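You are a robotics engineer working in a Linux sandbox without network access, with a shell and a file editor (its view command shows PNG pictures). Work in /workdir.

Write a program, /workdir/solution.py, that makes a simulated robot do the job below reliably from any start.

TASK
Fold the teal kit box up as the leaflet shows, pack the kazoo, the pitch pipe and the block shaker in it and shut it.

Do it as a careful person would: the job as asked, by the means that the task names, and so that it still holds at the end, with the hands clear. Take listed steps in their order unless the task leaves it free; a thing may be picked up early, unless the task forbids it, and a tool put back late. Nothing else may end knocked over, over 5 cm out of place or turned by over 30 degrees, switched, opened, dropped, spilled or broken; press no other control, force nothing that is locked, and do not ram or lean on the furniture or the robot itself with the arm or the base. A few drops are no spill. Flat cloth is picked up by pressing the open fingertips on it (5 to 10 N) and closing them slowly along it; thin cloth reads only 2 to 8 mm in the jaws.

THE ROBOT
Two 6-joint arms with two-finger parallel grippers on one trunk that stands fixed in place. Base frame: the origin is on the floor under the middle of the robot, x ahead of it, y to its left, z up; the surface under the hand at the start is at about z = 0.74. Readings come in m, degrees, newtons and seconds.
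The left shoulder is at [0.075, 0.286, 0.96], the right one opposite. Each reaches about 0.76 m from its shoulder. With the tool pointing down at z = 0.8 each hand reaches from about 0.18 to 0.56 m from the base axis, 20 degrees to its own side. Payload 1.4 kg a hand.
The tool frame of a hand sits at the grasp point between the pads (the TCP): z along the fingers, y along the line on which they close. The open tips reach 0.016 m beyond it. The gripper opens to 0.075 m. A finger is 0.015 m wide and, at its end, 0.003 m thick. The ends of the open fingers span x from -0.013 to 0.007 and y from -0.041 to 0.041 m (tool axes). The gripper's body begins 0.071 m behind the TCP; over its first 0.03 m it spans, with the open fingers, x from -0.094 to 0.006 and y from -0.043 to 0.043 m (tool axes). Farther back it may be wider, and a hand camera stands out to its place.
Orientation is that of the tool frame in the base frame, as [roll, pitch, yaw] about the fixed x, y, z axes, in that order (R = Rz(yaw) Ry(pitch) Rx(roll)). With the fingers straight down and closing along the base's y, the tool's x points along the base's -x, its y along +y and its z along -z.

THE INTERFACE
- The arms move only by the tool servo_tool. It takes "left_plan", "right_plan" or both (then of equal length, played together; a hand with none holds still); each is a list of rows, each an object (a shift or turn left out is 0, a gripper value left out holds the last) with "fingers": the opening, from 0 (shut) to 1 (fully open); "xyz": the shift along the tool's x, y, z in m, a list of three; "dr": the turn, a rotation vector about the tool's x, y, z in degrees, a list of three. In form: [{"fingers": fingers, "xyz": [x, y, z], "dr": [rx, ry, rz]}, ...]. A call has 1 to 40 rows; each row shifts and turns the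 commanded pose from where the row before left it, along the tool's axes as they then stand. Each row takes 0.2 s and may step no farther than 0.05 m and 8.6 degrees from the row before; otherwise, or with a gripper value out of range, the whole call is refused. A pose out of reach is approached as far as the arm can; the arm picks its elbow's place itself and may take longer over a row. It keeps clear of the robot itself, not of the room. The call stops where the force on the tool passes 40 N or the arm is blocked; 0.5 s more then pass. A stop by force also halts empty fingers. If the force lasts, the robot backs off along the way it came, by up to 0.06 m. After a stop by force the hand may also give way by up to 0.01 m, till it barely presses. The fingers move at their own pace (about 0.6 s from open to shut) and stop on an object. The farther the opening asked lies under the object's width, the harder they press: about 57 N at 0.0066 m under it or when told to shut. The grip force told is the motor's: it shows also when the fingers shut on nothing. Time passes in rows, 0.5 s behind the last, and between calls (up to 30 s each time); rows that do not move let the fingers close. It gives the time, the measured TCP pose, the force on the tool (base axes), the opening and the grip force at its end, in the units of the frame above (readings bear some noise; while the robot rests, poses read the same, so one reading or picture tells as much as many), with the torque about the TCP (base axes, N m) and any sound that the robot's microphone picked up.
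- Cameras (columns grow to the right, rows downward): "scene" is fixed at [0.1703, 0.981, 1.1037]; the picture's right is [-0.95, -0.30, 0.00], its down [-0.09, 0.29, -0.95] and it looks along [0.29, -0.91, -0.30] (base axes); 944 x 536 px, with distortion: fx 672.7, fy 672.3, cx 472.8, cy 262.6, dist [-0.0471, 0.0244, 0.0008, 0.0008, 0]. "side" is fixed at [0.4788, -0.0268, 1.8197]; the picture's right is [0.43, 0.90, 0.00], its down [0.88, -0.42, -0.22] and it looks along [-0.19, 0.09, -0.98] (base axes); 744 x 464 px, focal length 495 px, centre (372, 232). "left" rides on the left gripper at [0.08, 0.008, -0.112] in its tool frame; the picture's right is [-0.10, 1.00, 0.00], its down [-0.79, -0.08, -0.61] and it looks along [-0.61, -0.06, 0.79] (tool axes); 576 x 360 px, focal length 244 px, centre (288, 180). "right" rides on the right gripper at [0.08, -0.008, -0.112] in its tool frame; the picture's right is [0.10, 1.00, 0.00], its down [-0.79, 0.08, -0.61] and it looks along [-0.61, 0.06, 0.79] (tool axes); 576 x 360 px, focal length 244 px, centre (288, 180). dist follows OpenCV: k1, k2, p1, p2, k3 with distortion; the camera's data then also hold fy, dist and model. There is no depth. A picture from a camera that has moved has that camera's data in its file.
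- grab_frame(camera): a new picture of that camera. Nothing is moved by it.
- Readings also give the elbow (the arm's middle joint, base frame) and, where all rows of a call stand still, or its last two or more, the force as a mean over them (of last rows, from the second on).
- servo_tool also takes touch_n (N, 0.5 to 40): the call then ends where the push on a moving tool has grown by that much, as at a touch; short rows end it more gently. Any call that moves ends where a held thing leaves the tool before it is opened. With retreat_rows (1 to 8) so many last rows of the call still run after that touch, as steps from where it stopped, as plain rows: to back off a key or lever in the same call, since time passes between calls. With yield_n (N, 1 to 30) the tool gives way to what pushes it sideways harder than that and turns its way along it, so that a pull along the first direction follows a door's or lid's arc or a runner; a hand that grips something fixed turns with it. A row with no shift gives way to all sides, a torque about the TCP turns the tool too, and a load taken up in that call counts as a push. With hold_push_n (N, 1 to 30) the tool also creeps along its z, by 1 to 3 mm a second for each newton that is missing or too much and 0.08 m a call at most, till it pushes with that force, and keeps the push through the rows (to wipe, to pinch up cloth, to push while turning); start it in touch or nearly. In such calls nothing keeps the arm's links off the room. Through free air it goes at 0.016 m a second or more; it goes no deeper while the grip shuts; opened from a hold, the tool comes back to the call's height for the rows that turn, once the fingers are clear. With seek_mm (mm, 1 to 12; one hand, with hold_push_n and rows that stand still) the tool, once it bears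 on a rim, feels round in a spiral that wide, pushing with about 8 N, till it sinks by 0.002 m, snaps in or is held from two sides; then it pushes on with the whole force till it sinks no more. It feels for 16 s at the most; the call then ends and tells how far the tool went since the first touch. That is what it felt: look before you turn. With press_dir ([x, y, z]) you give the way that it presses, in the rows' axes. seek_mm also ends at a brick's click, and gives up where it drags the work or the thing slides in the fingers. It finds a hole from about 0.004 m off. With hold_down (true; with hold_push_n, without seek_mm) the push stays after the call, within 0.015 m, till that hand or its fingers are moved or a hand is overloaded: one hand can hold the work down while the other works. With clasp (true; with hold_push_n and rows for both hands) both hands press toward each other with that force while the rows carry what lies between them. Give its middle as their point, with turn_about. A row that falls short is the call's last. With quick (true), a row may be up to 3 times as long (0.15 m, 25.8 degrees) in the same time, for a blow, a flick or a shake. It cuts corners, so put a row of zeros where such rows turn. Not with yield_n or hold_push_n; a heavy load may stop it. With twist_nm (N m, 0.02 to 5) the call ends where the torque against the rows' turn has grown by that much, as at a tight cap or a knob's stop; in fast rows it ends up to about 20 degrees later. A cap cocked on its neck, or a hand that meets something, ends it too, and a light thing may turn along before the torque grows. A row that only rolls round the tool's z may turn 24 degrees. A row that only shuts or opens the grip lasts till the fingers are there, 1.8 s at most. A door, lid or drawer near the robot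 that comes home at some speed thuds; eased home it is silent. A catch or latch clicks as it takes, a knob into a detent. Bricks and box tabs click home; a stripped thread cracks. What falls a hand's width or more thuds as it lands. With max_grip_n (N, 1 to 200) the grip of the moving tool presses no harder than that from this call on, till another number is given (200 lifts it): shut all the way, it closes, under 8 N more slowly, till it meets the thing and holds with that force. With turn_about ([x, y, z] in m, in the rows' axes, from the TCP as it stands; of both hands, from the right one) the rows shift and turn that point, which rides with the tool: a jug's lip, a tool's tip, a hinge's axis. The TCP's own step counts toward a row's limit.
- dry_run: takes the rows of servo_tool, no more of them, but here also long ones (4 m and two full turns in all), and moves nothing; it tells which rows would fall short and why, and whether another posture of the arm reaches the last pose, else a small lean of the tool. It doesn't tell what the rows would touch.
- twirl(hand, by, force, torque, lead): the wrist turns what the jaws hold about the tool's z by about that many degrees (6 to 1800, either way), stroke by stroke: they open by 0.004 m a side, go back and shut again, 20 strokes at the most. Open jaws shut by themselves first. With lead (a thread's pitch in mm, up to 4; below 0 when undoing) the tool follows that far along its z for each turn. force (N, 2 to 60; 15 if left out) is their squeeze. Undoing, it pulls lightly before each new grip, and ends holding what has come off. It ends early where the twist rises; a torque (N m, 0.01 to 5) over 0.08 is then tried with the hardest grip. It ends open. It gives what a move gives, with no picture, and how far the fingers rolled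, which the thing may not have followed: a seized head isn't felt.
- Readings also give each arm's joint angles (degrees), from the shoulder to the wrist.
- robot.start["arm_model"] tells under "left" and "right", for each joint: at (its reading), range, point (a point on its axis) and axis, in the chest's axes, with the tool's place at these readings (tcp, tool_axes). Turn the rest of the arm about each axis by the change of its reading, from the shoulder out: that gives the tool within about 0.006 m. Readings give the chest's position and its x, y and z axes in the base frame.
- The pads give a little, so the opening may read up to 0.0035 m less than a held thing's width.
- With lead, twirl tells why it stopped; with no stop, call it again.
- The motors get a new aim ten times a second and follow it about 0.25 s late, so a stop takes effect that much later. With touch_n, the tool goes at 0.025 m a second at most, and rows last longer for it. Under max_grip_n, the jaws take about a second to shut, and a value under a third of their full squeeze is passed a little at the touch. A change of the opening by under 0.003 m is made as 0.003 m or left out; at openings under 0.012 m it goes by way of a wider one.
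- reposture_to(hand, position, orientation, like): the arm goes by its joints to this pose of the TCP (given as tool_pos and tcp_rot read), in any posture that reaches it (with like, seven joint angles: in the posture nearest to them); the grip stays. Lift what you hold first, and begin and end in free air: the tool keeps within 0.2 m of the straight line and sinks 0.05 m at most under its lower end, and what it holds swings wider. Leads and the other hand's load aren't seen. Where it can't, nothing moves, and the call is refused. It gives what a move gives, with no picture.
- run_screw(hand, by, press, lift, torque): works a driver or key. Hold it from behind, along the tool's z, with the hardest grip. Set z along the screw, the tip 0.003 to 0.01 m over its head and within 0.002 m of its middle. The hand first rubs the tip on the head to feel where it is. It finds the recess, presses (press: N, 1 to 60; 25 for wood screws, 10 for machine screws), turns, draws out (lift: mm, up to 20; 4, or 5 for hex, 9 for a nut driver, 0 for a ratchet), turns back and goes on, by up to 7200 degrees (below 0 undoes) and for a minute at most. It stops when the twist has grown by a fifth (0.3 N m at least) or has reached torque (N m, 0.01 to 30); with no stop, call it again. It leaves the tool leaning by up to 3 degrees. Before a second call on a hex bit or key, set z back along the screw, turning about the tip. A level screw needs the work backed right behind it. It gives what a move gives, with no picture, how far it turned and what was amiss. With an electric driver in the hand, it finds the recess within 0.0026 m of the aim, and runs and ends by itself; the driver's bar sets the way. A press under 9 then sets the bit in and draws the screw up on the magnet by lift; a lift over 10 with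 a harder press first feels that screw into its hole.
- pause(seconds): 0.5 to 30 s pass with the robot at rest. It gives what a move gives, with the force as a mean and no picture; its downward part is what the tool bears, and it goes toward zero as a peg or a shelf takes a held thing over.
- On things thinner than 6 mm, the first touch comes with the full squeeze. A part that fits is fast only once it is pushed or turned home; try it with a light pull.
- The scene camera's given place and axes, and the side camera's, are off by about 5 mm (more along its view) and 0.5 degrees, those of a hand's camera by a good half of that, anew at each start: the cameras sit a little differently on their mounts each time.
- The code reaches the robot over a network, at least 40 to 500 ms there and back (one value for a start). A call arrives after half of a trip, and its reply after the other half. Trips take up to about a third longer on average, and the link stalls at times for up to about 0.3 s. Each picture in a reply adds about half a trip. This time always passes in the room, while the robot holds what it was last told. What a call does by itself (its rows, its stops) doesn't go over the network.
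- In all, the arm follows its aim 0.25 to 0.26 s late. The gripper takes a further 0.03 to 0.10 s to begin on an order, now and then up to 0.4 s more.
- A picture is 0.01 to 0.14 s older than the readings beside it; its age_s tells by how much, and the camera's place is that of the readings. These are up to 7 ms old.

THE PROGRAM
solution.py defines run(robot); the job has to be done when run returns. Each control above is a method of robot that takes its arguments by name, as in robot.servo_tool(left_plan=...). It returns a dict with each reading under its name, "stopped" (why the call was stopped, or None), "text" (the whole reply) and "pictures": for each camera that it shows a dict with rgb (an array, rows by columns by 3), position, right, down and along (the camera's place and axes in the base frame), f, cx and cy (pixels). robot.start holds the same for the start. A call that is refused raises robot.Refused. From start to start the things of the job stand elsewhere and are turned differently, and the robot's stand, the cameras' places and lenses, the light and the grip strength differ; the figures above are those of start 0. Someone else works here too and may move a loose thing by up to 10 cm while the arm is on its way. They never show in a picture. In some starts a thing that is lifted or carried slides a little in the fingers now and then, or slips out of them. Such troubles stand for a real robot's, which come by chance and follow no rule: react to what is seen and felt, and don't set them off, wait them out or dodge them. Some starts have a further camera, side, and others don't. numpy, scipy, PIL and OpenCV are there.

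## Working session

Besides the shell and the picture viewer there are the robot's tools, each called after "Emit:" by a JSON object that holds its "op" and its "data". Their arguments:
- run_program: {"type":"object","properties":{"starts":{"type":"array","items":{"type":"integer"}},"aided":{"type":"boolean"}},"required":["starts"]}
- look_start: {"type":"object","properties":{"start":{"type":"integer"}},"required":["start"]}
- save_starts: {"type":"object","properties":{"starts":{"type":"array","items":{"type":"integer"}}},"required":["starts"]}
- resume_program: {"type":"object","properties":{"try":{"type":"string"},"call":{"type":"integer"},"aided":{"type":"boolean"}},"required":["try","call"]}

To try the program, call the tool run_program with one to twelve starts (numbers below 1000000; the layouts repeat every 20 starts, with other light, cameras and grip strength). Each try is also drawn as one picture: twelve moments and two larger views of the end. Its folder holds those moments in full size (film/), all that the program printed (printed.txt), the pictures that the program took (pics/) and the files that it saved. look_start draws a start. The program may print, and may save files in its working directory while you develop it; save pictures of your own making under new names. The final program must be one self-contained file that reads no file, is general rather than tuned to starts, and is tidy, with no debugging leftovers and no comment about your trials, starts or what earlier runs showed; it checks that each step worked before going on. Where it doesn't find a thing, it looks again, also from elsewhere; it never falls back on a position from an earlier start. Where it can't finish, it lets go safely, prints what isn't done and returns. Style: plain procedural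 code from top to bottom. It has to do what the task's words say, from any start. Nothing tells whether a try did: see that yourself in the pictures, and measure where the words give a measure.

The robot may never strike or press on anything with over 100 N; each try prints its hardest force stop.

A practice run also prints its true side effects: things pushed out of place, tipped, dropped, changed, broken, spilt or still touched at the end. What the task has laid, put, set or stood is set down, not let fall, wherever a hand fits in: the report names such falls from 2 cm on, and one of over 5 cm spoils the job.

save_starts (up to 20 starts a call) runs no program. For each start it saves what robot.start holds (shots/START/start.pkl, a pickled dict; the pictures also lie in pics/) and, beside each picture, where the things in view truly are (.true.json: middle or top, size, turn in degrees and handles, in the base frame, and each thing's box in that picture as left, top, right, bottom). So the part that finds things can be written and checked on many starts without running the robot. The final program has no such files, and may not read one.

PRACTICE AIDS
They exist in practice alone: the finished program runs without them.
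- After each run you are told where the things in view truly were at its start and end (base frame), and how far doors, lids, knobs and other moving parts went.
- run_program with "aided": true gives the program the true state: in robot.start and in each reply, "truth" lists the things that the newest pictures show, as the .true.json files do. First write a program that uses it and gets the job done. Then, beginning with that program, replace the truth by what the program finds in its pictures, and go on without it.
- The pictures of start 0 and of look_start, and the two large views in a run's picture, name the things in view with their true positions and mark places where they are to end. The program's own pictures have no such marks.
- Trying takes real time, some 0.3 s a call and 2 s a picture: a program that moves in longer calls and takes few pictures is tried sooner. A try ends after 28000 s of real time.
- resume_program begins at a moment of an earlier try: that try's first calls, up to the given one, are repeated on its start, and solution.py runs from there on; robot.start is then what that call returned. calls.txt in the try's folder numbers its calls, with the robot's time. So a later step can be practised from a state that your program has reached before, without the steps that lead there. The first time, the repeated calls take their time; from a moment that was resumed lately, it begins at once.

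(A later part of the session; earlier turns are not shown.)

View /workdir/my/chk0.png

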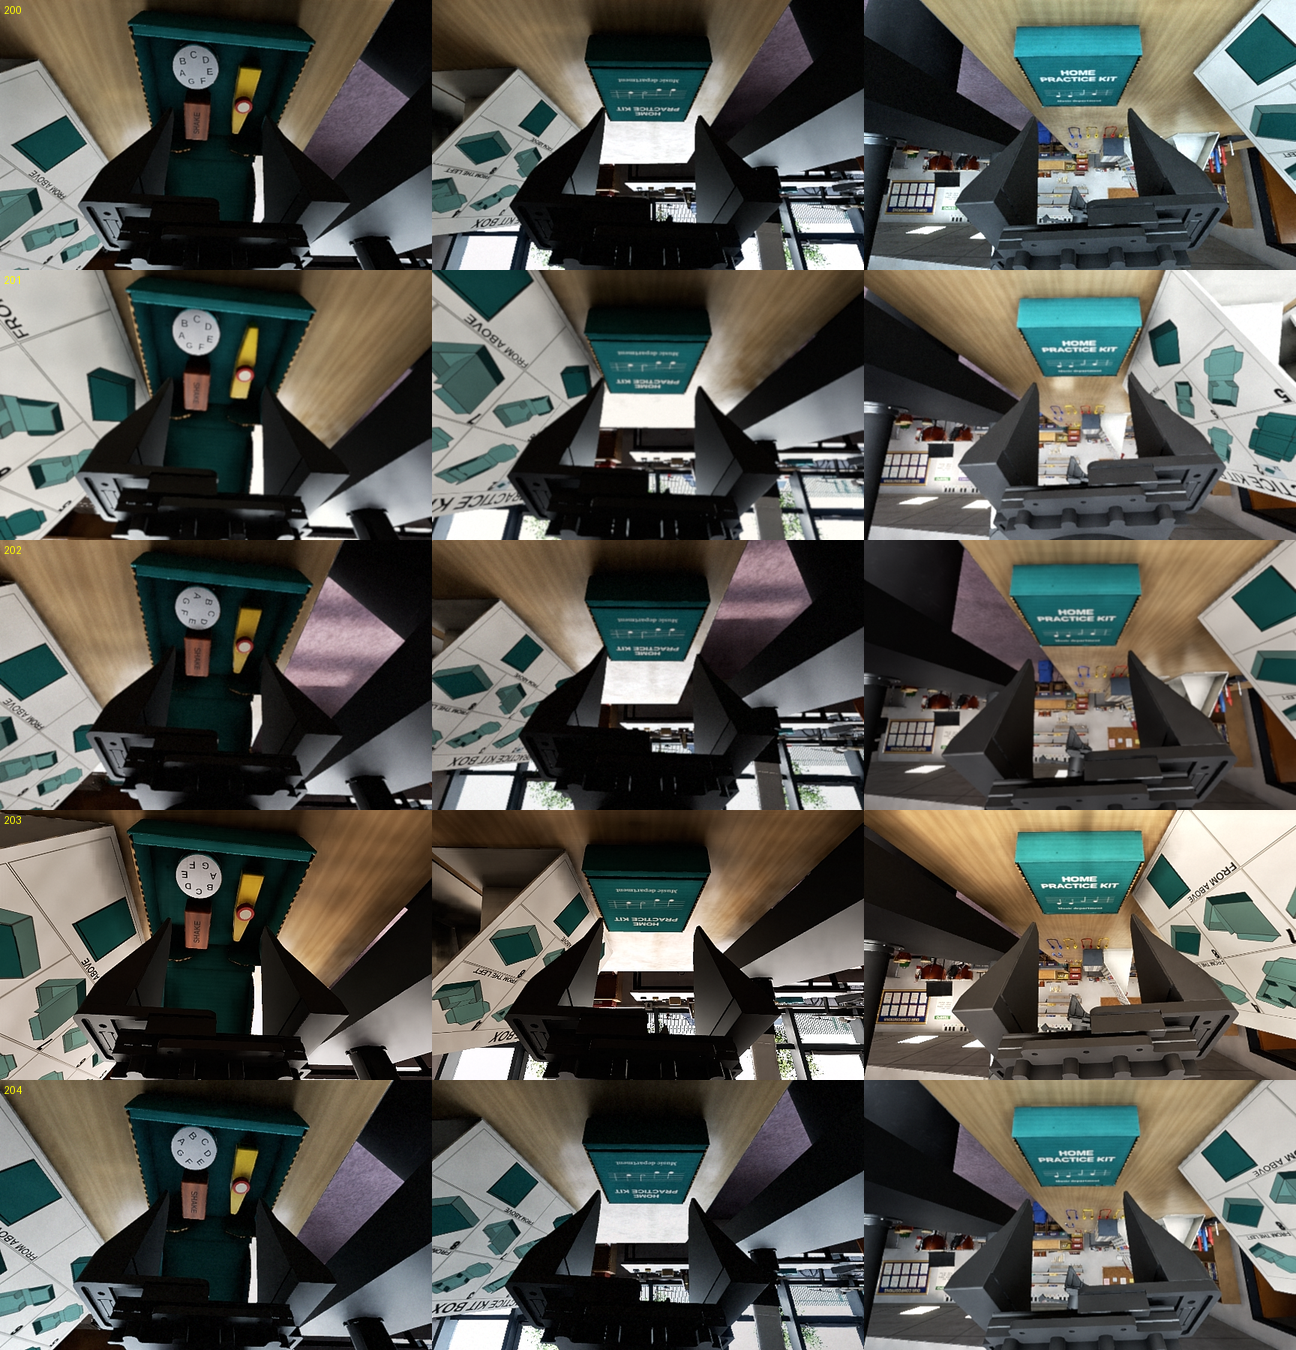

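View /workdir/my/chk1.png

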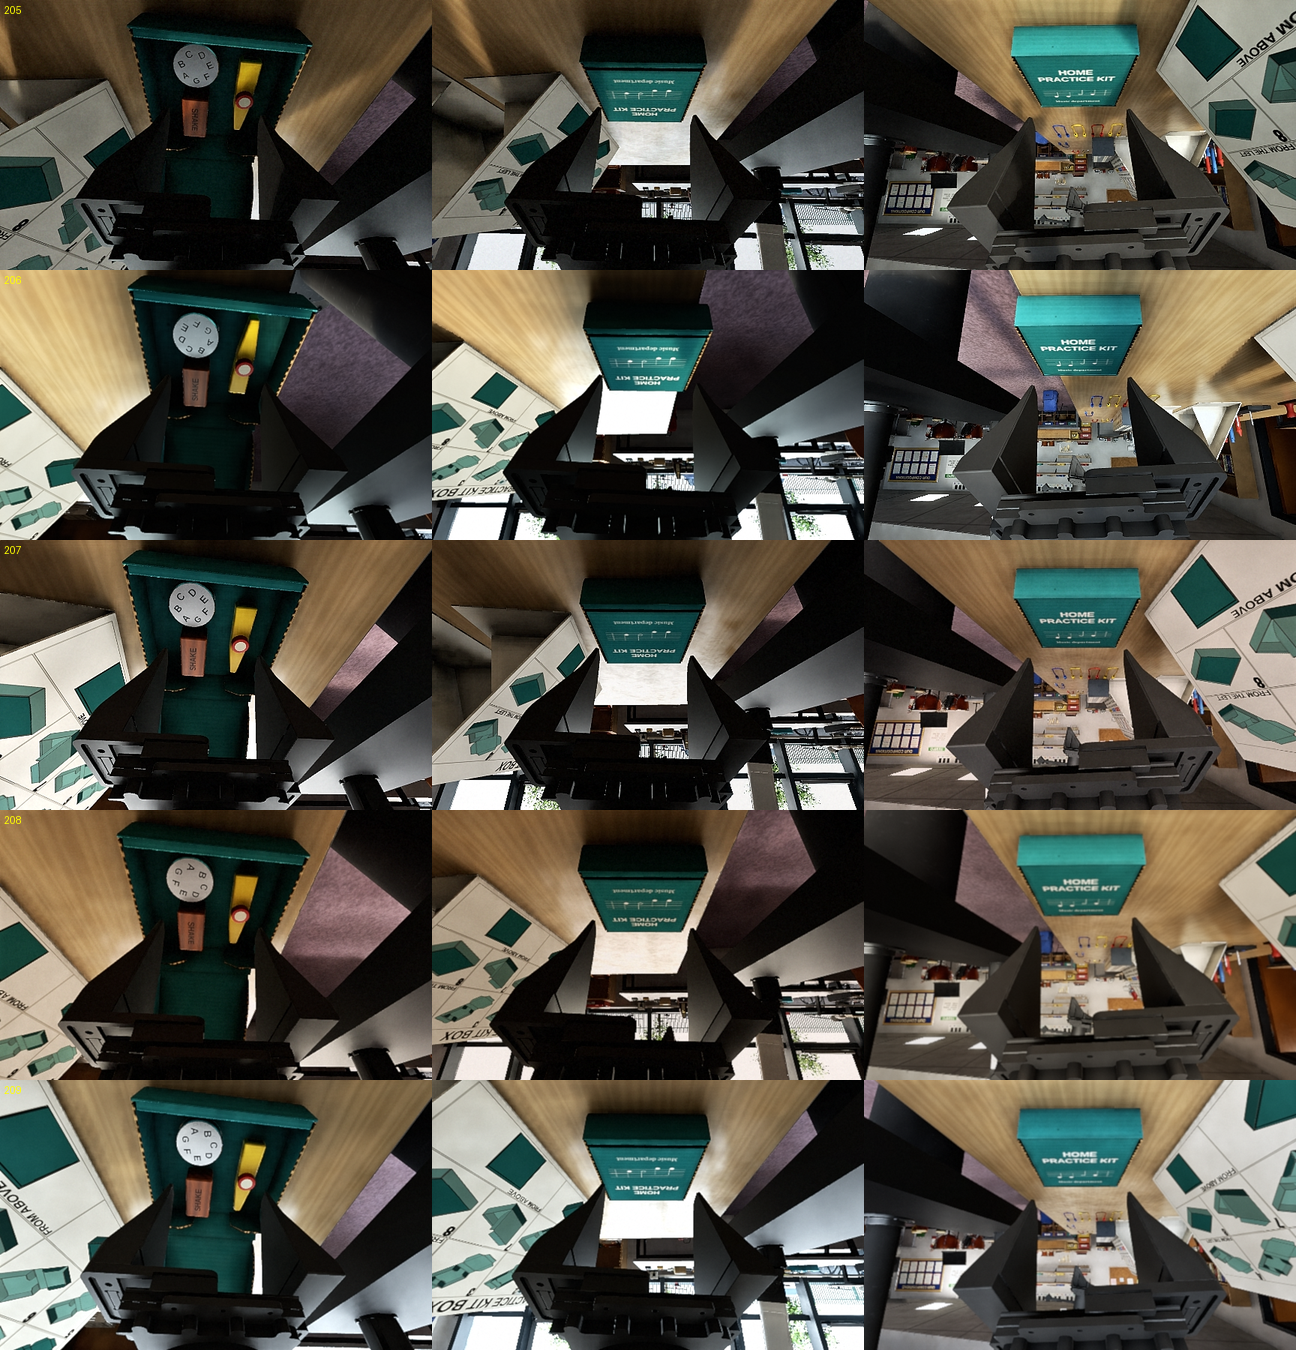

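Emit:
{"op": "run_program", "data": {"starts": [210,211,212,213,214,215,216,217,218,219]}}

```text
start 210: the program ran to its end; ended at 2058 s after 750 calls; force stops 1, the hardest at 40 N; side effects: none; picture: runs/111_start210/film.png
truly, at the start (base frame, m): teal kit box middle [0.384, 0.251, 0.741], turned -10.0 degrees; kazoo middle [0.447, -0.129, 0.753], turned -170.0 degrees; teal kit box inside top [0.385, 0.253, 0.743], turned -10.0 degrees; pitch pipe middle [0.426, -0.013, 0.749], turned -10.0 degrees; block shaker middle [0.29, -0.006, 0.755], turned 150.0 degrees; teal kit box left side middle [0.282, 0.269, 0.741], turned to 0.0 degrees (shut 90.0, open 0.0); teal kit box back wall middle [0.403, 0.359, 0.741], turned to -0.0 degrees (shut 90.0, open 0.0); teal kit box front wall middle [0.365, 0.143, 0.741], turned to -0.0 degrees (shut 90.0, open 0.0); teal kit box left back ear middle [0.301, 0.376, 0.741], turned to 0.0 degrees (shut 90.0, open 0.0); teal kit box left front ear middle [0.263, 0.159, 0.741], turned to -0.0 degrees (shut 90.0, open 0.0); teal kit box right side middle [0.487, 0.233, 0.741], turned to 0.0 degrees (shut 90.0, open 0.0); teal kit box wall top middle [0.361, 0.118, 0.741], turned to -0.0 degrees (shut 90.0, open 0.0); teal kit box inner wall middle [0.357, 0.093, 0.741], turned to 0.0 degrees (shut 90.0, open 0.0); teal kit box right back ear middle [0.506, 0.34, 0.741], turned to 0.0 degrees (shut 90.0, open 0.0); teal kit box right front ear middle [0.467, 0.123, 0.741], turned to -0.0 degrees (shut 90.0, open 0.0); teal kit box lid middle [0.421, 0.461, 0.741], turned to 0.0 degrees (shut 90.0, open 0.0)
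truly, at the end (base frame, m): teal kit box middle [0.381, 0.05, 0.741], turned -4.0 degrees; kazoo middle [0.342, 0.055, 0.756], turned -96.0 degrees; teal kit box inside top [0.382, 0.052, 0.743], turned -4.0 degrees; pitch pipe middle [0.401, 0.01, 0.752], turned 46.0 degrees; block shaker middle [0.406, 0.076, 0.758], turned -95.0 degrees; blue patch lead middle [0.316, -0.407, 0.743]; blue patch plug middle [0.335, -0.512, 0.747], turned 12.0 degrees; yellow patch lead middle [0.395, -0.406, 0.743]; blue patch plug middle [0.295, -0.512, 0.747], turned 111.0 degrees; yellow patch plug middle [0.375, -0.512, 0.747], turned 171.0 degrees; yellow patch plug middle [0.415, -0.512, 0.747], turned 14.0 degrees; red patch plug middle [0.455, -0.512, 0.747], turned 128.0 degrees; red patch lead middle [0.475, -0.407, 0.743]; red patch plug middle [0.495, -0.512, 0.747], turned 130.0 degrees; yellow patch plug middle [0.535, -0.512, 0.747], turned 171.0 degrees; yellow patch lead middle [0.555, -0.406, 0.743]
truly, parts that move: teal kit box left side turns from 90 (shut) to 0 (open) degrees: 0 at the start, 0 to 133.1 on the way, 89.1 at the end; teal kit box back wall turns from 90 (shut) to 0 (open) degrees: -0 at the start, -0.1 to 90.6 on the way, 87.1 at the end; teal kit box front wall turns from 90 (shut) to 0 (open) degrees: -0 at the start, -0.1 to 90.7 on the way, 89.5 at the end; teal kit box left back ear turns from 90 (shut) to 0 (open) degrees: 0 at the start, 0 to 143.5 on the way, 89.3 at the end; teal kit box left front ear turns from 90 (shut) to 0 (open) degrees: -0 at the start, -0 to 139.6 on the way, 89.6 at the end; teal kit box right side turns from 90 (shut) to 0 (open) degrees: 0 at the start, 0 to 124 on the way, 89 at the end; teal kit box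 wall top turns from 90 (shut) to 0 (open) degrees: -0 at the start, -1.7 to 80.1 on the way, 79.5 at the end; teal kit box inner wall turns from 90 (shut) to 0 (open) degrees: 0 at the start, 0 to 124.1 on the way, 99.4 at the end
The box is folded, packed and shut.

start 211: the program ran to its end; ended at 1870 s after 697 calls; force stops 0; side effects: none; picture: runs/111_start211/film.png
truly, at the start (base frame, m): teal kit box middle [0.321, 0.02, 0.741], turned -15.0 degrees; kazoo middle [0.266, -0.29, 0.753], turned -101.0 degrees; teal kit box inside top [0.322, 0.021, 0.743], turned -15.0 degrees; pitch pipe middle [0.479, -0.306, 0.749], turned 161.0 degrees; block shaker middle [0.452, -0.212, 0.755], turned -53.0 degrees; teal kit box left side middle [0.22, 0.046, 0.741], turned to 0.0 degrees (shut 90.0, open 0.0); teal kit box front wall middle [0.294, -0.086, 0.741], turned to -0.0 degrees (shut 90.0, open 0.0); teal kit box left front ear middle [0.193, -0.062, 0.741], turned to -0.0 degrees (shut 90.0, open 0.0); teal kit box back wall middle [0.349, 0.125, 0.741], turned to -0.0 degrees (shut 90.0, open 0.0); teal kit box wall top middle [0.287, -0.111, 0.741], turned to -0.0 degrees (shut 90.0, open 0.0); teal kit box left back ear middle [0.248, 0.151, 0.741], turned to 0.0 degrees (shut 90.0, open 0.0); teal kit box right side middle [0.422, -0.007, 0.741], turned to 0.0 degrees (shut 90.0, open 0.0); teal kit box inner wall middle [0.281, -0.136, 0.741], turned to 0.0 degrees (shut 90.0, open 0.0); teal kit box right front ear middle [0.394, -0.115, 0.741], turned to -0.0 degrees (shut 90.0, open 0.0); teal kit box right back ear middle [0.449, 0.099, 0.741], turned to 0.0 degrees (shut 90.0, open 0.0); teal kit box lid middle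 [0.375, 0.226, 0.741], turned to 0.0 degrees (shut 90.0, open 0.0)
truly, at the end (base frame, m): teal kit box middle [0.373, 0.052, 0.741], turned -2.0 degrees; kazoo middle [0.335, 0.046, 0.756], turned 90.0 degrees; pitch pipe middle [0.397, 0.012, 0.752], turned -110.0 degrees; block shaker middle [0.399, 0.083, 0.758], turned 88.0 degrees; yellow patch lead middle [0.345, -0.557, 0.743]; blue patch lead middle [0.265, -0.557, 0.743]; red patch lead middle [0.425, -0.557, 0.743]; yellow patch lead middle [0.505, -0.557, 0.743]; yellow patch plug middle [0.325, -0.662, 0.747], turned 171.0 degrees; blue patch plug middle [0.285, -0.662, 0.747], turned 12.0 degrees; yellow patch plug middle [0.365, -0.662, 0.747], turned 14.0 degrees; blue patch plug middle [0.245, -0.662, 0.747], turned 111.0 degrees; red patch plug middle [0.405, -0.662, 0.747], turned 128.0 degrees; teal kit box left back ear middle [0.32, 0.137, 0.764], turned to 89.3 degrees (shut 90.0, open 0.0); teal kit box back wall middle [0.376, 0.139, 0.764], turned to 87.1 degrees (shut 90.0, open 0.0); red patch plug middle [0.445, -0.662, 0.747], turned 130.0 degrees
truly, parts that move: teal kit box left side turns from 90 (shut) to 0 (open) degrees: 0 at the start, 0 to 135.2 on the way, 89.1 at the end; teal kit box front wall turns from 90 (shut) to 0 (open) degrees: -0 at the start, -0.1 to 90.6 on the way, 89.4 at the end; teal kit box left front ear turns from 90 (shut) to 0 (open) degrees: -0 at the start, -1.8 to 144.8 on the way, 89.6 at the end; teal kit box back wall turns from 90 (shut) to 0 (open) degrees: -0 at the start, -0.1 to 90.6 on the way, 87.1 at the end; teal kit box wall top turns from 90 (shut) to 0 (open) degrees: -0 at the start, -1.6 to 81.8 on the way, 81.4 at the end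; teal kit box left back ear turns from 90 (shut) to 0 (open) degrees: 0 at the start, -1.8 to 153.8 on the way, 89.3 at the end; teal kit box right side turns from 90 (shut) to 0 (open) degrees: 0 at the start, 0 to 125.5 on the way, 89.2 at the end; teal kit box inner wall turns from 90 (shut) to 0 (open) degrees: 0 at the start, 0 to 132.6 on the way, 97.6 at the end
The box is folded, packed and shut.

start 212: the program ran to its end; ended at 2009 s after 799 calls; force stops 0; side effects: none; picture: runs/111_start212/film.png
truly, at the start (base frame, m): teal kit box middle [0.36, 0.215, 0.741], turned 21.0 degrees; kazoo middle [0.305, -0.216, 0.753], turned 131.0 degrees; teal kit box inside top [0.36, 0.216, 0.743], turned 21.0 degrees; pitch pipe middle [0.376, -0.081, 0.749], turned 48.0 degrees; block shaker middle [0.485, -0.054, 0.755], turned -6.0 degrees; teal kit box left side middle [0.263, 0.177, 0.741], turned to 0.0 degrees (shut 90.0, open 0.0); teal kit box left front ear middle [0.304, 0.073, 0.741], turned to -0.0 degrees (shut 90.0, open 0.0); teal kit box front wall middle [0.4, 0.113, 0.741], turned to -0.0 degrees (shut 90.0, open 0.0); teal kit box wall top middle [0.41, 0.089, 0.741], turned to -0.0 degrees (shut 90.0, open 0.0); teal kit box inner wall middle [0.419, 0.065, 0.741], turned to 0.0 degrees (shut 90.0, open 0.0); teal kit box left back ear middle [0.224, 0.278, 0.741], turned to 0.0 degrees (shut 90.0, open 0.0); teal kit box back wall middle [0.321, 0.316, 0.741], turned to -0.0 degrees (shut 90.0, open 0.0); teal kit box right side middle [0.458, 0.252, 0.741], turned to 0.0 degrees (shut 90.0, open 0.0); teal kit box right front ear middle [0.498, 0.148, 0.741], turned to -0.0 degrees (shut 90.0, open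 0.0); teal kit box right back ear middle [0.418, 0.354, 0.741], turned to 0.0 degrees (shut 90.0, open 0.0); teal kit box left lid wing middle [0.194, 0.382, 0.741], turned to 0.0 degrees (shut 90.0, open 0.0)
truly, at the end (base frame, m): teal kit box middle [0.373, 0.045, 0.741], turned -2.0 degrees; kazoo middle [0.333, 0.053, 0.756], turned -92.0 degrees; teal kit box inside top [0.373, 0.047, 0.743], turned -2.0 degrees; block shaker middle [0.398, 0.072, 0.758], turned 88.0 degrees; blue patch lead middle [0.315, -0.407, 0.743]; yellow patch lead middle [0.395, -0.407, 0.743]; blue patch plug middle [0.335, -0.512, 0.747], turned 12.0 degrees; blue patch plug middle [0.295, -0.512, 0.747], turned 111.0 degrees; yellow patch plug middle [0.375, -0.512, 0.747], turned 171.0 degrees; yellow patch plug middle [0.415, -0.512, 0.747], turned 14.0 degrees; red patch plug middle [0.455, -0.512, 0.747], turned 128.0 degrees; red patch lead middle [0.475, -0.407, 0.743]; red patch plug middle [0.495, -0.512, 0.747], turned 130.0 degrees; yellow patch plug middle [0.535, -0.512, 0.747], turned 171.0 degrees; yellow patch lead middle [0.555, -0.407, 0.743]; teal kit box left back ear middle [0.319, 0.13, 0.764], turned to 89.3 degrees (shut 90.0, open 0.0)
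truly, parts that move: teal kit box left side turns from 90 (shut) to 0 (open) degrees: 0 at the start, 0 to 132.3 on the way, 89.1 at the end; teal kit box left front ear turns from 90 (shut) to 0 (open) degrees: -0 at the start, -0 to 142.8 on the way, 89.6 at the end; teal kit box front wall turns from 90 (shut) to 0 (open) degrees: -0 at the start, -0.1 to 90.7 on the way, 89.4 at the end; teal kit box wall top turns from 90 (shut) to 0 (open) degrees: -0 at the start, -1.6 to 80.3 on the way, 80 at the end; teal kit box inner wall turns from 90 (shut) to 0 (open) degrees: 0 at the start, 0 to 127.1 on the way, 99 at the end; teal kit box left back ear turns from 90 (shut) to 0 (open) degrees: 0 at the start, -0.5 to 144.7 on the way, 89.3 at the end; teal kit box back wall turns from 90 (shut) to 0 (open) degrees: -0 at the start, -0.1 to 90.6 on the way, 87.1 at the end; teal kit box right side turns from 90 (shut) to 0 (open) degrees: 0 at the start, 0 to 125.9 on the way, 89.1 at the end
The box is folded, packed and shut.

start 213: the program ran to its end; ended at 1959 s after 649 calls; force stops 0; side effects: none; picture: runs/111_start213/film.png
truly, at the start (base frame, m): teal kit box middle [0.365, 0.103, 0.741], turned -3.0 degrees; kazoo middle [0.323, -0.196, 0.753], turned 91.0 degrees; teal kit box inside top [0.365, 0.104, 0.743], turned -3.0 degrees; pitch pipe middle [0.555, -0.205, 0.749], turned 166.0 degrees; block shaker middle [0.412, -0.341, 0.755], turned -123.0 degrees; teal kit box left side middle [0.261, 0.108, 0.741], turned to 0.0 degrees (shut 90.0, open 0.0); teal kit box front wall middle [0.359, -0.007, 0.741], turned to -0.0 degrees (shut 90.0, open 0.0); teal kit box left front ear middle [0.255, -0.003, 0.741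], turned to -0.0 degrees (shut 90.0, open 0.0); teal kit box wall top middle [0.357, -0.032, 0.741], turned to -0.0 degrees (shut 90.0, open 0.0); teal kit box inner wall middle [0.356, -0.058, 0.741], turned to 0.0 degrees (shut 90.0, open 0.0); teal kit box right side middle [0.469, 0.097, 0.741], turned to 0.0 degrees (shut 90.0, open 0.0); teal kit box back wall middle [0.371, 0.212, 0.741], turned to -0.0 degrees (shut 90.0, open 0.0); teal kit box left back ear middle [0.267, 0.217, 0.741], turned to 0.0 degrees (shut 90.0, open 0.0); teal kit box right front ear middle [0.462, -0.015, 0.741], turned to -0.0 degrees (shut 90.0, open 0.0); teal kit box right back ear middle [0.475, 0.205, 0.741], turned to 0.0 degrees (shut 90.0, open 0.0); leaflet middle [0.61, 0.089, 0.873], turned -91.0 degrees
truly, at the end (base frame, m): teal kit box middle [0.373, 0.046, 0.741], turned -3.0 degrees; kazoo middle [0.335, 0.047, 0.756], turned 86.0 degrees; teal kit box inside top [0.373, 0.048, 0.743], turned -3.0 degrees; pitch pipe middle [0.396, 0.003, 0.752], turned -118.0 degrees; block shaker middle [0.399, 0.082, 0.758], turned -93.0 degrees; yellow patch lead middle [0.345, -0.557, 0.743]; blue patch lead middle [0.265, -0.557, 0.743]; red patch lead middle [0.425, -0.557, 0.743]; yellow patch plug middle [0.325, -0.662, 0.747], turned 171.0 degrees; yellow patch lead middle [0.505, -0.557, 0.743]; blue patch plug middle [0.285, -0.662, 0.747], turned 12.0 degrees; yellow patch plug middle [0.365, -0.662, 0.747], turned 14.0 degrees; blue patch plug middle [0.245, -0.662, 0.747], turned 111.0 degrees; red patch plug middle [0.405, -0.662, 0.747], turned 128.0 degrees; teal kit box left back ear middle [0.321, 0.132, 0.764], turned to 89.3 degrees (shut 90.0, open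 0.0); red patch plug middle [0.445, -0.662, 0.747], turned 130.0 degrees
truly, parts that move: teal kit box left side turns from 90 (shut) to 0 (open) degrees: 0 at the start, 0 to 134.2 on the way, 89.1 at the end; teal kit box front wall turns from 90 (shut) to 0 (open) degrees: -0 at the start, -0.1 to 90.7 on the way, 89.4 at the end; teal kit box left front ear turns from 90 (shut) to 0 (open) degrees: -0 at the start, -0.1 to 137.5 on the way, 89.6 at the end; teal kit box wall top turns from 90 (shut) to 0 (open) degrees: -0 at the start, -1.8 to 81.7 on the way, 81.3 at the end; teal kit box inner wall turns from 90 (shut) to 0 (open) degrees: 0 at the start, 0 to 123.7 on the way, 97.7 at the end; teal kit box right side turns from 90 (shut) to 0 (open) degrees: 0 at the start, 0 to 127.6 on the way, 89.6 at the end; teal kit box back wall turns from 90 (shut) to 0 (open) degrees: -0 at the start, -0.1 to 90.6 on the way, 87.1 at the end; teal kit box left back ear turns from 90 (shut) to 0 (open) degrees: 0 at the start, -0.1 to 144.4 on the way, 89.3 at the end
The box is folded, packed and shut.

start 214: the program ran to its end; ended at 1523 s after 425 calls; force stops 0; side effects: none; picture: runs/111_start214/film.png
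truly, at the start (base frame, m): teal kit box middle [0.4, 0.243, 0.741], turned 4.0 degrees; kazoo middle [0.466, -0.213, 0.753], turned 8.0 degrees; teal kit box inside top [0.4, 0.245, 0.743], turned 4.0 degrees; pitch pipe middle [0.467, -0.03, 0.749], turned -28.0 degrees; block shaker middle [0.332, -0.147, 0.755], turned -2.0 degrees; teal kit box left side middle [0.296, 0.236, 0.741], turned to 0.0 degrees (shut 90.0, open 0.0); teal kit box left front ear middle [0.304, 0.124, 0.741], turned to -0.0 degrees (shut 90.0, open 0.0); teal kit box front wall middle [0.408, 0.134, 0.741], turned to -0.0 degrees (shut 90.0, open 0.0); teal kit box wall top middle [0.41, 0.108, 0.741], turned to -0.0 degrees (shut 90.0, open 0.0); teal kit box inner wall middle [0.412, 0.083, 0.741], turned to 0.0 degrees (shut 90.0, open 0.0); teal kit box left back ear middle [0.289, 0.344, 0.741], turned to 0.0 degrees (shut 90.0, open 0.0); teal kit box back wall middle [0.392, 0.352, 0.741], turned to -0.0 degrees (shut 90.0, open 0.0); teal kit box right side middle [0.504, 0.251, 0.741], turned to 0.0 degrees (shut 90.0, open 0.0); teal kit box right front ear middle [0.512, 0.139, 0.741], turned to -0.0 degrees (shut 90.0, open 0.0); teal kit box right back ear middle [0.496, 0.359, 0.741], turned to 0.0 degrees (shut 90.0, open 0.0); teal kit box left lid wing middle [0.29, 0.452, 0.741], turned to 0.0 degrees (shut 90.0, open 0.0)
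truly, at the end (base frame, m): teal kit box middle [0.372, 0.112, 0.742], turned 2.0 degrees; kazoo middle [0.466, -0.213, 0.753], turned 8.0 degrees; teal kit box inside top [0.372, 0.113, 0.743], turned 2.0 degrees; pitch pipe middle [0.366, -0.236, 0.749], turned -58.0 degrees; block shaker middle [0.332, -0.147, 0.755], turned -2.0 degrees; teal kit box lid flap middle [0.359, 0.424, 0.742], turned to -0.0 degrees (shut 90.0, open 0.0); blue patch lead middle [0.365, -0.407, 0.743]; blue patch plug middle [0.345, -0.512, 0.747], turned 111.0 degrees; teal kit box lid middle [0.363, 0.325, 0.742], turned to 0.0 degrees (shut 90.0, open 0.0); teal kit box left lid wing middle [0.269, 0.324, 0.742], turned to 0.1 degrees (shut 90.0, open 0.0); blue patch plug middle [0.385, -0.512, 0.747], turned 12.0 degrees; yellow patch lead middle [0.445, -0.407, 0.743]; yellow patch plug middle [0.425, -0.512, 0.747], turned 171.0 degrees; teal kit box right lid wing middle [0.458, 0.332, 0.742], turned to 0.1 degrees (shut 90.0, open 0.0); teal kit box left back ear middle [0.279, 0.217, 0.763], turned to 0.0 degrees (shut 90.0, open 0.0); yellow patch plug middle [0.465, -0.512, 0.747], turned 14.0 degrees
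truly, parts that move: teal kit box left side turns from 90 (shut) to 0 (open) degrees: 0 at the start, 0 to 128 on the way, 72.2 at the end; teal kit box left front ear turns from 90 (shut) to 0 (open) degrees: -0 at the start, -4.4 to 140.2 on the way, 83.2 at the end; teal kit box front wall turns from 90 (shut) to 0 (open) degrees: -0 at the start, -7 to 0.2 on the way, 0 at the end; teal kit box wall top turns from 90 (shut) to 0 (open) degrees: -0 at the start, -0.2 to 2 on the way, -0.1 at the end; teal kit box inner wall turns from 90 (shut) to 0 (open) degrees: 0 at the start, 0 to 3.5 on the way, 0.5 at the end; teal kit box left back ear turns from 90 (shut) to 0 (open) degrees: 0 at the start, 0 to 0.1 on the way, 0 at the end; teal kit box back wall turns from 90 (shut) to 0 (open) degrees: -0 at the start, -0 to 1.5 on the way, -0 at the end; teal kit box right side turns from 90 (shut) to 0 (open) degrees: 0 at the start, 0 to 132.4 on the way, 62.6 at the end
Trying to fold the front ears in: an ear does not stay in.
Trying to fold the front ears in: an ear does not stay in.
Trying to fold the front ears in: an ear does not stay in.
Trying to fold the front ears in: an ear does not stay in.
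Trying to fold the front ears in: an ear does not stay in.
Trying to fold the front ears in: an ear does not stay in.
Not done: fold the front ears in; fold the back ears in; crease the inner wall; fold the front wall up; lock the inner wall; fold the lid's wings and flap up; square the back ears; fold the back wall up; pack the instruments; shut the lid.

start 215: the program ran to its end; ended at 2055 s after 782 calls; force stops 0; side effects: none; picture: runs/111_start215/film.png
truly, at the start (base frame, m): teal kit box middle [0.326, 0.117, 0.741], turned 20.0 degrees; kazoo middle [0.452, -0.233, 0.753], turned 64.0 degrees; teal kit box inside top [0.326, 0.119, 0.743], turned 20.0 degrees; pitch pipe middle [0.243, -0.27, 0.749], turned 179.0 degrees; block shaker middle [0.248, -0.138, 0.755], turned -145.0 degrees; teal kit box front wall middle [0.363, 0.014, 0.741], turned to -0.0 degrees (shut 90.0, open 0.0); teal kit box left side middle [0.228, 0.082, 0.741], turned to 0.0 degrees (shut 90.0, open 0.0); teal kit box wall top middle [0.372, -0.01, 0.741], turned to -0.0 degrees (shut 90.0, open 0.0); teal kit box right side middle [0.425, 0.152, 0.741], turned to 0.0 degrees (shut 90.0, open 0.0); teal kit box left front ear middle [0.266, -0.023, 0.741], turned to -0.0 degrees (shut 90.0, open 0.0); teal kit box back wall middle [0.29, 0.22, 0.741], turned to -0.0 degrees (shut 90.0, open 0.0); teal kit box inner wall middle [0.381, -0.034, 0.741], turned to 0.0 degrees (shut 90.0, open 0.0); teal kit box right front ear middle [0.462, 0.047, 0.741], turned to -0.0 degrees (shut 90.0, open 0.0); teal kit box left back ear middle [0.192, 0.184, 0.741], turned to 0.0 degrees (shut 90.0, open 0.0); teal kit box right back ear middle [0.388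, 0.254, 0.741], turned to 0.0 degrees (shut 90.0, open 0.0); leaflet middle [0.61, 0.136, 0.873], turned -94.0 degrees
truly, at the end (base frame, m): teal kit box middle [0.373, 0.047, 0.741], turned -3.0 degrees; teal kit box inside top [0.373, 0.049, 0.743], turned -3.0 degrees; block shaker middle [0.398, 0.078, 0.758], turned -93.0 degrees; yellow patch lead middle [0.345, -0.507, 0.743]; blue patch lead middle [0.265, -0.507, 0.743]; red patch lead middle [0.425, -0.507, 0.743]; yellow patch plug middle [0.325, -0.612, 0.747], turned 171.0 degrees; blue patch plug middle [0.285, -0.612, 0.747], turned 12.0 degrees; yellow patch plug middle [0.365, -0.612, 0.747], turned 14.0 degrees; blue patch plug middle [0.245, -0.612, 0.747], turned 111.0 degrees; red patch plug middle [0.405, -0.612, 0.747], turned 128.0 degrees; yellow patch lead middle [0.505, -0.507, 0.743]; red patch plug middle [0.445, -0.612, 0.747], turned 130.0 degrees; yellow patch plug middle [0.485, -0.612, 0.747], turned 171.0 degrees; teal kit box left back ear middle [0.32, 0.133, 0.764], turned to 89.3 degrees (shut 90.0, open 0.0); teal kit box back wall middle [0.377, 0.135, 0.764], turned to 87.1 degrees (shut 90.0, open 0.0)
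truly, parts that move: teal kit box front wall turns from 90 (shut) to 0 (open) degrees: -0 at the start, -0.1 to 90.9 on the way, 89.4 at the end; teal kit box left side turns from 90 (shut) to 0 (open) degrees: 0 at the start, 0 to 129.3 on the way, 89 at the end; teal kit box wall top turns from 90 (shut) to 0 (open) degrees: -0 at the start, -1.8 to 80.6 on the way, 80.1 at the end; teal kit box right side turns from 90 (shut) to 0 (open) degrees: 0 at the start, 0 to 124.5 on the way, 89 at the end; teal kit box left front ear turns from 90 (shut) to 0 (open) degrees: -0 at the start, -0 to 141.9 on the way, 89.6 at the end; teal kit box back wall turns from 90 (shut) to 0 (open) degrees: -0 at the start, -0.1 to 90.6 on the way, 87.1 at the end; teal kit box inner wall turns from 90 (shut) to 0 (open) degrees: 0 at the start, 0 to 123.1 on the way, 98.9 at the end; teal kit box right front ear turns from 90 (shut) to 0 (open) degrees: -0 at the start, -0 to 144.5 on the way, 89.6 at the end
The box is folded, packed and shut.

start 216: the program ran to its end; ended at 1945 s after 808 calls; force stops 1, the hardest at 40 N; side effects: none; picture: runs/111_start216/film.png
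truly, at the start (base frame, m): teal kit box middle [0.302, 0.129, 0.741], turned 3.0 degrees; kazoo middle [0.296, -0.254, 0.753], turned 32.0 degrees; teal kit box inside top [0.302, 0.131, 0.743], turned 3.0 degrees; pitch pipe middle [0.2, -0.14, 0.749], turned -154.0 degrees; block shaker middle [0.425, -0.207, 0.755], turned 19.0 degrees; teal kit box right side middle [0.406, 0.135, 0.741], turned to 0.0 degrees (shut 90.0, open 0.0); teal kit box front wall middle [0.308, 0.02, 0.741], turned to -0.0 degrees (shut 90.0, open 0.0); teal kit box left side middle [0.198, 0.123, 0.741], turned to 0.0 degrees (shut 90.0, open 0.0); teal kit box back wall middle [0.296, 0.238, 0.741], turned to -0.0 degrees (shut 90.0, open 0.0); teal kit box wall top middle [0.309, -0.006, 0.741], turned to -0.0 degrees (shut 90.0, open 0.0); teal kit box right front ear middle [0.412, 0.023, 0.741], turned to -0.0 degrees (shut 90.0, open 0.0); teal kit box inner wall middle [0.311, -0.031, 0.741], turned to 0.0 degrees (shut 90.0, open 0.0); teal kit box left front ear middle [0.204, 0.012, 0.741], turned to -0.0 degrees (shut 90.0, open 0.0); teal kit box right back ear middle [0.4, 0.243, 0.741], turned to 0.0 degrees (shut 90.0, open 0.0); leaflet middle [0.566, 0.144, 0.873], turned -85.0 degrees; teal kit box left back ear middle [0.192, 0.232, 0.741], turned to 0.0 degrees (shut 90.0, open 0.0)
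truly, at the end (base frame, m): teal kit box middle [0.359, 0.049, 0.741], turned -2.0 degrees; kazoo middle [0.321, 0.044, 0.756], turned 87.0 degrees; teal kit box inside top [0.359, 0.051, 0.743], turned -2.0 degrees; pitch pipe middle [0.382, 0.007, 0.752], turned -70.0 degrees; block shaker middle [0.387, 0.084, 0.758], turned 88.0 degrees; yellow patch lead middle [0.295, -0.507, 0.743]; red patch lead middle [0.375, -0.507, 0.743]; blue patch lead middle [0.215, -0.507, 0.743]; yellow patch lead middle [0.455, -0.507, 0.743]; yellow patch plug middle [0.315, -0.612, 0.747], turned 14.0 degrees; red patch plug middle [0.355, -0.612, 0.747], turned 128.0 degrees; yellow patch plug middle [0.275, -0.612, 0.747], turned 171.0 degrees; red patch plug middle [0.395, -0.612, 0.747], turned 130.0 degrees; blue patch plug middle [0.235, -0.612, 0.747], turned 12.0 degrees; yellow patch plug middle [0.435, -0.612, 0.747], turned 171.0 degrees; blue patch plug middle [0.195, -0.612, 0.747], turned 111.0 degrees
truly, parts that move: teal kit box right side turns from 90 (shut) to 0 (open) degrees: 0 at the start, 0 to 132.4 on the way, 89.3 at the end; teal kit box front wall turns from 90 (shut) to 0 (open) degrees: -0 at the start, -0.1 to 90.6 on the way, 89.4 at the end; teal kit box left side turns from 90 (shut) to 0 (open) degrees: 0 at the start, 0 to 134.1 on the way, 89.1 at the end; teal kit box back wall turns from 90 (shut) to 0 (open) degrees: -0 at the start, -0.1 to 90.6 on the way, 87.1 at the end; teal kit box wall top turns from 90 (shut) to 0 (open) degrees: -0 at the start, -1.6 to 80.9 on the way, 80.8 at the end; teal kit box right front ear turns from 90 (shut) to 0 (open) degrees: -0 at the start, -0 to 145.2 on the way, 89.6 at the end; teal kit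 box inner wall turns from 90 (shut) to 0 (open) degrees: 0 at the start, 0 to 132 on the way, 98.2 at the end; teal kit box left front ear turns from 90 (shut) to 0 (open) degrees: -0 at the start, -0.1 to 142 on the way, 89.6 at the end
The box is folded, packed and shut.

start 217: the program ran to its end; ended at 1935 s after 691 calls; force stops 0; side effects: none; picture: runs/111_start217/film.png
truly, at the start (base frame, m): teal kit box middle [0.33, 0.119, 0.741], turned -16.0 degrees; kazoo middle [0.412, -0.3, 0.753], turned 136.0 degrees; teal kit box inside top [0.33, 0.12, 0.743], turned -16.0 degrees; pitch pipe middle [0.351, -0.132, 0.749], turned -118.0 degrees; block shaker middle [0.535, -0.151, 0.755], turned -61.0 degrees; teal kit box front wall middle [0.299, 0.014, 0.741], turned to -0.0 degrees (shut 90.0, open 0.0); teal kit box wall top middle [0.292, -0.011, 0.741], turned to -0.0 degrees (shut 90.0, open 0.0); teal kit box left front ear middle [0.199, 0.04, 0.741], turned to -0.0 degrees (shut 90.0, open 0.0); teal kit box left side middle [0.23, 0.148, 0.741], turned to 0.0 degrees (shut 90.0, open 0.0); teal kit box inner wall middle [0.285, -0.035, 0.741], turned to 0.0 degrees (shut 90.0, open 0.0); teal kit box right front ear middle [0.399, -0.017, 0.741], turned to -0.0 degrees (shut 90.0, open 0.0); teal kit box right side middle [0.43, 0.09, 0.741], turned to 0.0 degrees (shut 90.0, open 0.0); teal kit box back wall middle [0.36, 0.224, 0.741], turned to -0.0 degrees (shut 90.0, open 0.0); teal kit box left back ear middle [0.26, 0.252, 0.741], turned to 0.0 degrees (shut 90.0, open 0.0); teal kit box right back ear middle [0.46, 0.194, 0.741], turned to 0.0 degrees (shut 90.0, open 0.0); leaflet middle [0.611,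 0.128, 0.873], turned -91.0 degrees
truly, at the end (base frame, m): teal kit box middle [0.372, 0.048, 0.741], turned -2.0 degrees; kazoo middle [0.333, 0.055, 0.756], turned -92.0 degrees; teal kit box inside top [0.372, 0.05, 0.743], turned -2.0 degrees; pitch pipe middle [0.395, 0.002, 0.752], turned -64.0 degrees; block shaker middle [0.397, 0.08, 0.758], turned 88.0 degrees; yellow patch lead middle [0.345, -0.507, 0.743]; blue patch lead middle [0.265, -0.507, 0.743]; red patch lead middle [0.425, -0.507, 0.743]; yellow patch plug middle [0.325, -0.612, 0.747], turned 171.0 degrees; blue patch plug middle [0.285, -0.612, 0.747], turned 12.0 degrees; yellow patch plug middle [0.365, -0.612, 0.747], turned 14.0 degrees; blue patch plug middle [0.245, -0.612, 0.747], turned 111.0 degrees; red patch plug middle [0.405, -0.612, 0.747], turned 128.0 degrees; yellow patch lead middle [0.505, -0.507, 0.743]; red patch plug middle [0.445, -0.612, 0.747], turned 130.0 degrees; yellow patch plug middle [0.485, -0.612, 0.747], turned 171.0 degrees
truly, parts that move: teal kit box front wall turns from 90 (shut) to 0 (open) degrees: -0 at the start, -0.1 to 91 on the way, 89.5 at the end; teal kit box wall top turns from 90 (shut) to 0 (open) degrees: -0 at the start, -1.8 to 80.1 on the way, 79.6 at the end; teal kit box left front ear turns from 90 (shut) to 0 (open) degrees: -0 at the start, -0 to 141 on the way, 89.6 at the end; teal kit box left side turns from 90 (shut) to 0 (open) degrees: 0 at the start, 0 to 131.4 on the way, 89 at the end; teal kit box inner wall turns from 90 (shut) to 0 (open) degrees: 0 at the start, 0 to 123.9 on the way, 99.4 at the end; teal kit box right front ear turns from 90 (shut) to 0 (open) degrees: -0 at the start, -0 to 143.6 on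 the way, 89.6 at the end; teal kit box right side turns from 90 (shut) to 0 (open) degrees: 0 at the start, 0 to 123.3 on the way, 89.1 at the end; teal kit box back wall turns from 90 (shut) to 0 (open) degrees: -0 at the start, -0.1 to 90.6 on the way, 87.1 at the end
The box is folded, packed and shut.

start 218: the program ran to its end; ended at 1909 s after 669 calls; force stops 0; side effects: none; picture: runs/111_start218/film.png
truly, at the start (base frame, m): teal kit box middle [0.386, 0.136, 0.741], turned 6.0 degrees; kazoo middle [0.342, -0.276, 0.753], turned 56.0 degrees; teal kit box inside top [0.386, 0.138, 0.743], turned 6.0 degrees; pitch pipe middle [0.46, -0.216, 0.749], turned 15.0 degrees; block shaker middle [0.34, -0.111, 0.755], turned 96.0 degrees; teal kit box left side middle [0.282, 0.124, 0.741], turned to 0.0 degrees (shut 90.0, open 0.0); teal kit box left front ear middle [0.295, 0.013, 0.741], turned to -0.0 degrees (shut 90.0, open 0.0); teal kit box front wall middle [0.398, 0.028, 0.741], turned to -0.0 degrees (shut 90.0, open 0.0); teal kit box left back ear middle [0.27, 0.232, 0.741], turned to 0.0 degrees (shut 90.0, open 0.0); teal kit box wall top middle [0.401, 0.002, 0.741], turned to -0.0 degrees (shut 90.0, open 0.0); teal kit box inner wall middle [0.404, -0.024, 0.741], turned to 0.0 degrees (shut 90.0, open 0.0); teal kit box back wall middle [0.374, 0.245, 0.741], turned to -0.0 degrees (shut 90.0, open 0.0); blue patch lead middle [0.315, -0.457, 0.743]; yellow patch lead middle [0.395, -0.457, 0.743]; teal kit box right side middle [0.489, 0.148, 0.741], turned to 0.0 degrees (shut 90.0, open 0.0); teal kit box right front ear middle [0.502, 0.037, 0.741], turned to -0.0 degrees (shut 90.0, open 0.0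)
truly, at the end (base frame, m): teal kit box middle [0.374, 0.049, 0.741], turned -2.0 degrees; kazoo middle [0.335, 0.049, 0.756], turned 88.0 degrees; teal kit box inside top [0.374, 0.051, 0.743], turned -2.0 degrees; pitch pipe middle [0.401, 0.013, 0.752], turned 91.0 degrees; block shaker middle [0.399, 0.086, 0.758], turned 88.0 degrees; blue patch lead middle [0.315, -0.457, 0.743]; yellow patch lead middle [0.395, -0.457, 0.743]; blue patch plug middle [0.335, -0.562, 0.747], turned 12.0 degrees; blue patch plug middle [0.295, -0.562, 0.747], turned 111.0 degrees; yellow patch plug middle [0.375, -0.562, 0.747], turned 171.0 degrees; red patch lead middle [0.475, -0.457, 0.743]; yellow patch plug middle [0.415, -0.562, 0.747], turned 14.0 degrees; red patch plug middle [0.455, -0.562, 0.747], turned 128.0 degrees; red patch plug middle [0.495, -0.562, 0.747], turned 130.0 degrees; yellow patch lead middle [0.555, -0.457, 0.743]; yellow patch plug middle [0.535, -0.562, 0.747], turned 171.0 degrees
truly, parts that move: teal kit box left side turns from 90 (shut) to 0 (open) degrees: 0 at the start, 0 to 134.1 on the way, 89.1 at the end; teal kit box left front ear turns from 90 (shut) to 0 (open) degrees: -0 at the start, -0.1 to 138.1 on the way, 89.6 at the end; teal kit box front wall turns from 90 (shut) to 0 (open) degrees: -0 at the start, -0.1 to 90.7 on the way, 89.4 at the end; teal kit box left back ear turns from 90 (shut) to 0 (open) degrees: 0 at the start, -0.1 to 151.9 on the way, 89.4 at the end; teal kit box wall top turns from 90 (shut) to 0 (open) degrees: -0 at the start, -1.8 to 81.8 on the way, 81.2 at the end; teal kit box inner wall turns from 90 (shut) to 0 (open) degrees: 0 at the start, 0 to 123.1 on the way, 97.8 at the end; teal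 kit box back wall turns from 90 (shut) to 0 (open) degrees: -0 at the start, -0.1 to 90.6 on the way, 87.1 at the end; teal kit box right side turns from 90 (shut) to 0 (open) degrees: 0 at the start, 0 to 130.4 on the way, 89.1 at the end
The box is folded, packed and shut.

start 219: the program ran to its end; ended at 1774 s after 631 calls; force stops 0; side effects: none; picture: runs/111_start219/film.png
truly, at the start (base frame, m): teal kit box middle [0.486, 0.101, 0.741], turned -1.0 degrees; kazoo middle [0.383, -0.263, 0.753], turned 102.0 degrees; teal kit box inside top [0.486, 0.103, 0.743], turned -1.0 degrees; pitch pipe middle [0.653, -0.277, 0.749], turned 177.0 degrees; block shaker middle [0.598, -0.159, 0.755], turned 72.0 degrees; blue patch lead middle [0.415, -0.557, 0.743]; blue patch plug middle [0.395, -0.662, 0.747], turned 111.0 degrees; teal kit box left front ear middle [0.379, -0.008, 0.741], turned to -0.0 degrees (shut 90.0, open 0.0); teal kit box left side middle [0.382, 0.104, 0.741], turned to 0.0 degrees (shut 90.0, open 0.0); blue patch plug middle [0.435, -0.662, 0.747], turned 12.0 degrees; yellow patch lead middle [0.495, -0.557, 0.743]; yellow patch plug middle [0.475, -0.662, 0.747], turned 171.0 degrees; teal kit box left back ear middle [0.384, 0.212, 0.741], turned to 0.0 degrees (shut 90.0, open 0.0); teal kit box front wall middle [0.483, -0.008, 0.741], turned to -0.0 degrees (shut 90.0, open 0.0); yellow patch plug middle [0.515, -0.662, 0.747], turned 14.0 degrees; teal kit box wall top middle [0.483, -0.034, 0.741], turned to -0.0 degrees (shut 90.0, open 0.0)
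truly, at the end (base frame, m): teal kit box middle [0.373, 0.047, 0.741], turned -2.0 degrees; kazoo middle [0.334, 0.052, 0.756], turned -92.0 degrees; teal kit box inside top [0.373, 0.049, 0.743], turned -2.0 degrees; pitch pipe middle [0.397, 0.011, 0.752], turned -97.0 degrees; block shaker middle [0.396, 0.086, 0.758], turned 88.0 degrees; blue patch lead middle [0.415, -0.557, 0.743]; yellow patch lead middle [0.495, -0.557, 0.743]; blue patch plug middle [0.395, -0.662, 0.747], turned 111.0 degrees; blue patch plug middle [0.435, -0.662, 0.747], turned 12.0 degrees; teal kit box left back ear middle [0.319, 0.132, 0.764], turned to 89.3 degrees (shut 90.0, open 0.0); teal kit box back wall middle [0.376, 0.135, 0.764], turned to 87.1 degrees (shut 90.0, open 0.0); yellow patch plug middle [0.475, -0.662, 0.747], turned 171.0 degrees; red patch lead middle [0.575, -0.557, 0.743]; teal kit box right back ear middle [0.432, 0.129, 0.764], turned to 89.4 degrees (shut 90.0, open 0.0); yellow patch plug middle [0.515, -0.662, 0.747], turned 14.0 degrees; red patch plug middle [0.555, -0.662, 0.747], turned 128.0 degrees
truly, parts that move: teal kit box left front ear turns from 90 (shut) to 0 (open) degrees: -0 at the start, -0 to 137 on the way, 89.6 at the end; teal kit box left side turns from 90 (shut) to 0 (open) degrees: 0 at the start, 0 to 132.6 on the way, 89 at the end; teal kit box left back ear turns from 90 (shut) to 0 (open) degrees: 0 at the start, 0 to 147.5 on the way, 89.3 at the end; teal kit box front wall turns from 90 (shut) to 0 (open) degrees: -0 at the start, -0.2 to 90.8 on the way, 89.4 at the end; teal kit box wall top turns from 90 (shut) to 0 (open) degrees: -0 at the start, -1.6 to 81.1 on the way, 80.8 at the end; teal kit box inner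 wall turns from 90 (shut) to 0 (open) degrees: 0 at the start, 0 to 135.8 on the way, 98.2 at the end; teal kit box back wall turns from 90 (shut) to 0 (open) degrees: -0 at the start, -0.1 to 90.6 on the way, 87.1 at the end; teal kit box left lid wing turns from 90 (shut) to 0 (open) degrees: 0 at the start, 0 to 152.9 on the way, 90.8 at the end
The box is folded, packed and shut.
```

```bash
cd /workdir && ls runs/111_start214/pics | grep png | tr '\n' ' '; head -5 runs/111_start214/calls.txt | cut -c1-200; cat mont.py
```

```text
000_left.png 000_right.png 000_scene.png 000_side.png 001_scene.png 002_right.png 003_left.png 004_side.png 008_left.png 011_left.png 014_left.png 020_right.png 022_right.png 025_right.png 029_right.png 032_right.png 034_right.png 037_right.png 040_right.png 044_right.png 048_right.png 051_right.png 053_right.png 056_right.png 059_right.png 063_right.png 069_right.png 071_right.png 094_left.png 110_left.png 126_left.png 132_left.png 144_left.png 154_left.png 168_left.png 174_left.png 179_left.png 192_left.png 204_left.png 220_left.png 225_left.png 251_right.png 261_right.png 271_right.png 280_left.png 293_right.png 303_right.png 313_right.png 321_left.png 334_right.png 344_right.png 354_right.png 362_left.png 375_right.png 385_right.png 395_right.png 403_left.png 416_right.png 426_right.png 435_right.png 443_left.png 456_right.png 466_right.png 475_right.png 1 0.3 s grab_frame
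2 1.0 s grab_frame
3 1.7 s grab_frame
4 2.5 s grab_frame
5 8.5 s servo_tool
import sys,glob
from PIL import Image,ImageDraw
def mont(files,out,cols=3,w=576,crop=None):
    ims=[]
    for f in files:
        im=Image.open(f).convert('RGB')
        if crop: im=im.crop(crop)
        im=im.resize((w,int(im.height*w/im.width)),Image.LANCZOS)
        ImageDraw.Draw(im).text((3,3),f.split('/')[-1],fill=(255,255,0))
        ims.append(im)
    h=max(i.height for i in ims)
    W=Image.new('RGB',(w*cols,h*((len(ims)+cols-1)//cols)))
    for k,i in enumerate(ims):W.paste(i,((k%cols)*w,(k//cols)*h))
    W.save(out)
if __name__=='__main__':
    a=sys.argv[1:];crop=None
    if a[0].startswith('crop='):crop=tuple(map(int,a.pop(0)[5:].split(',')))
    mont(a[2:],'/workdir/my/m.png',int(a[0]),int(a[1]),crop)
```

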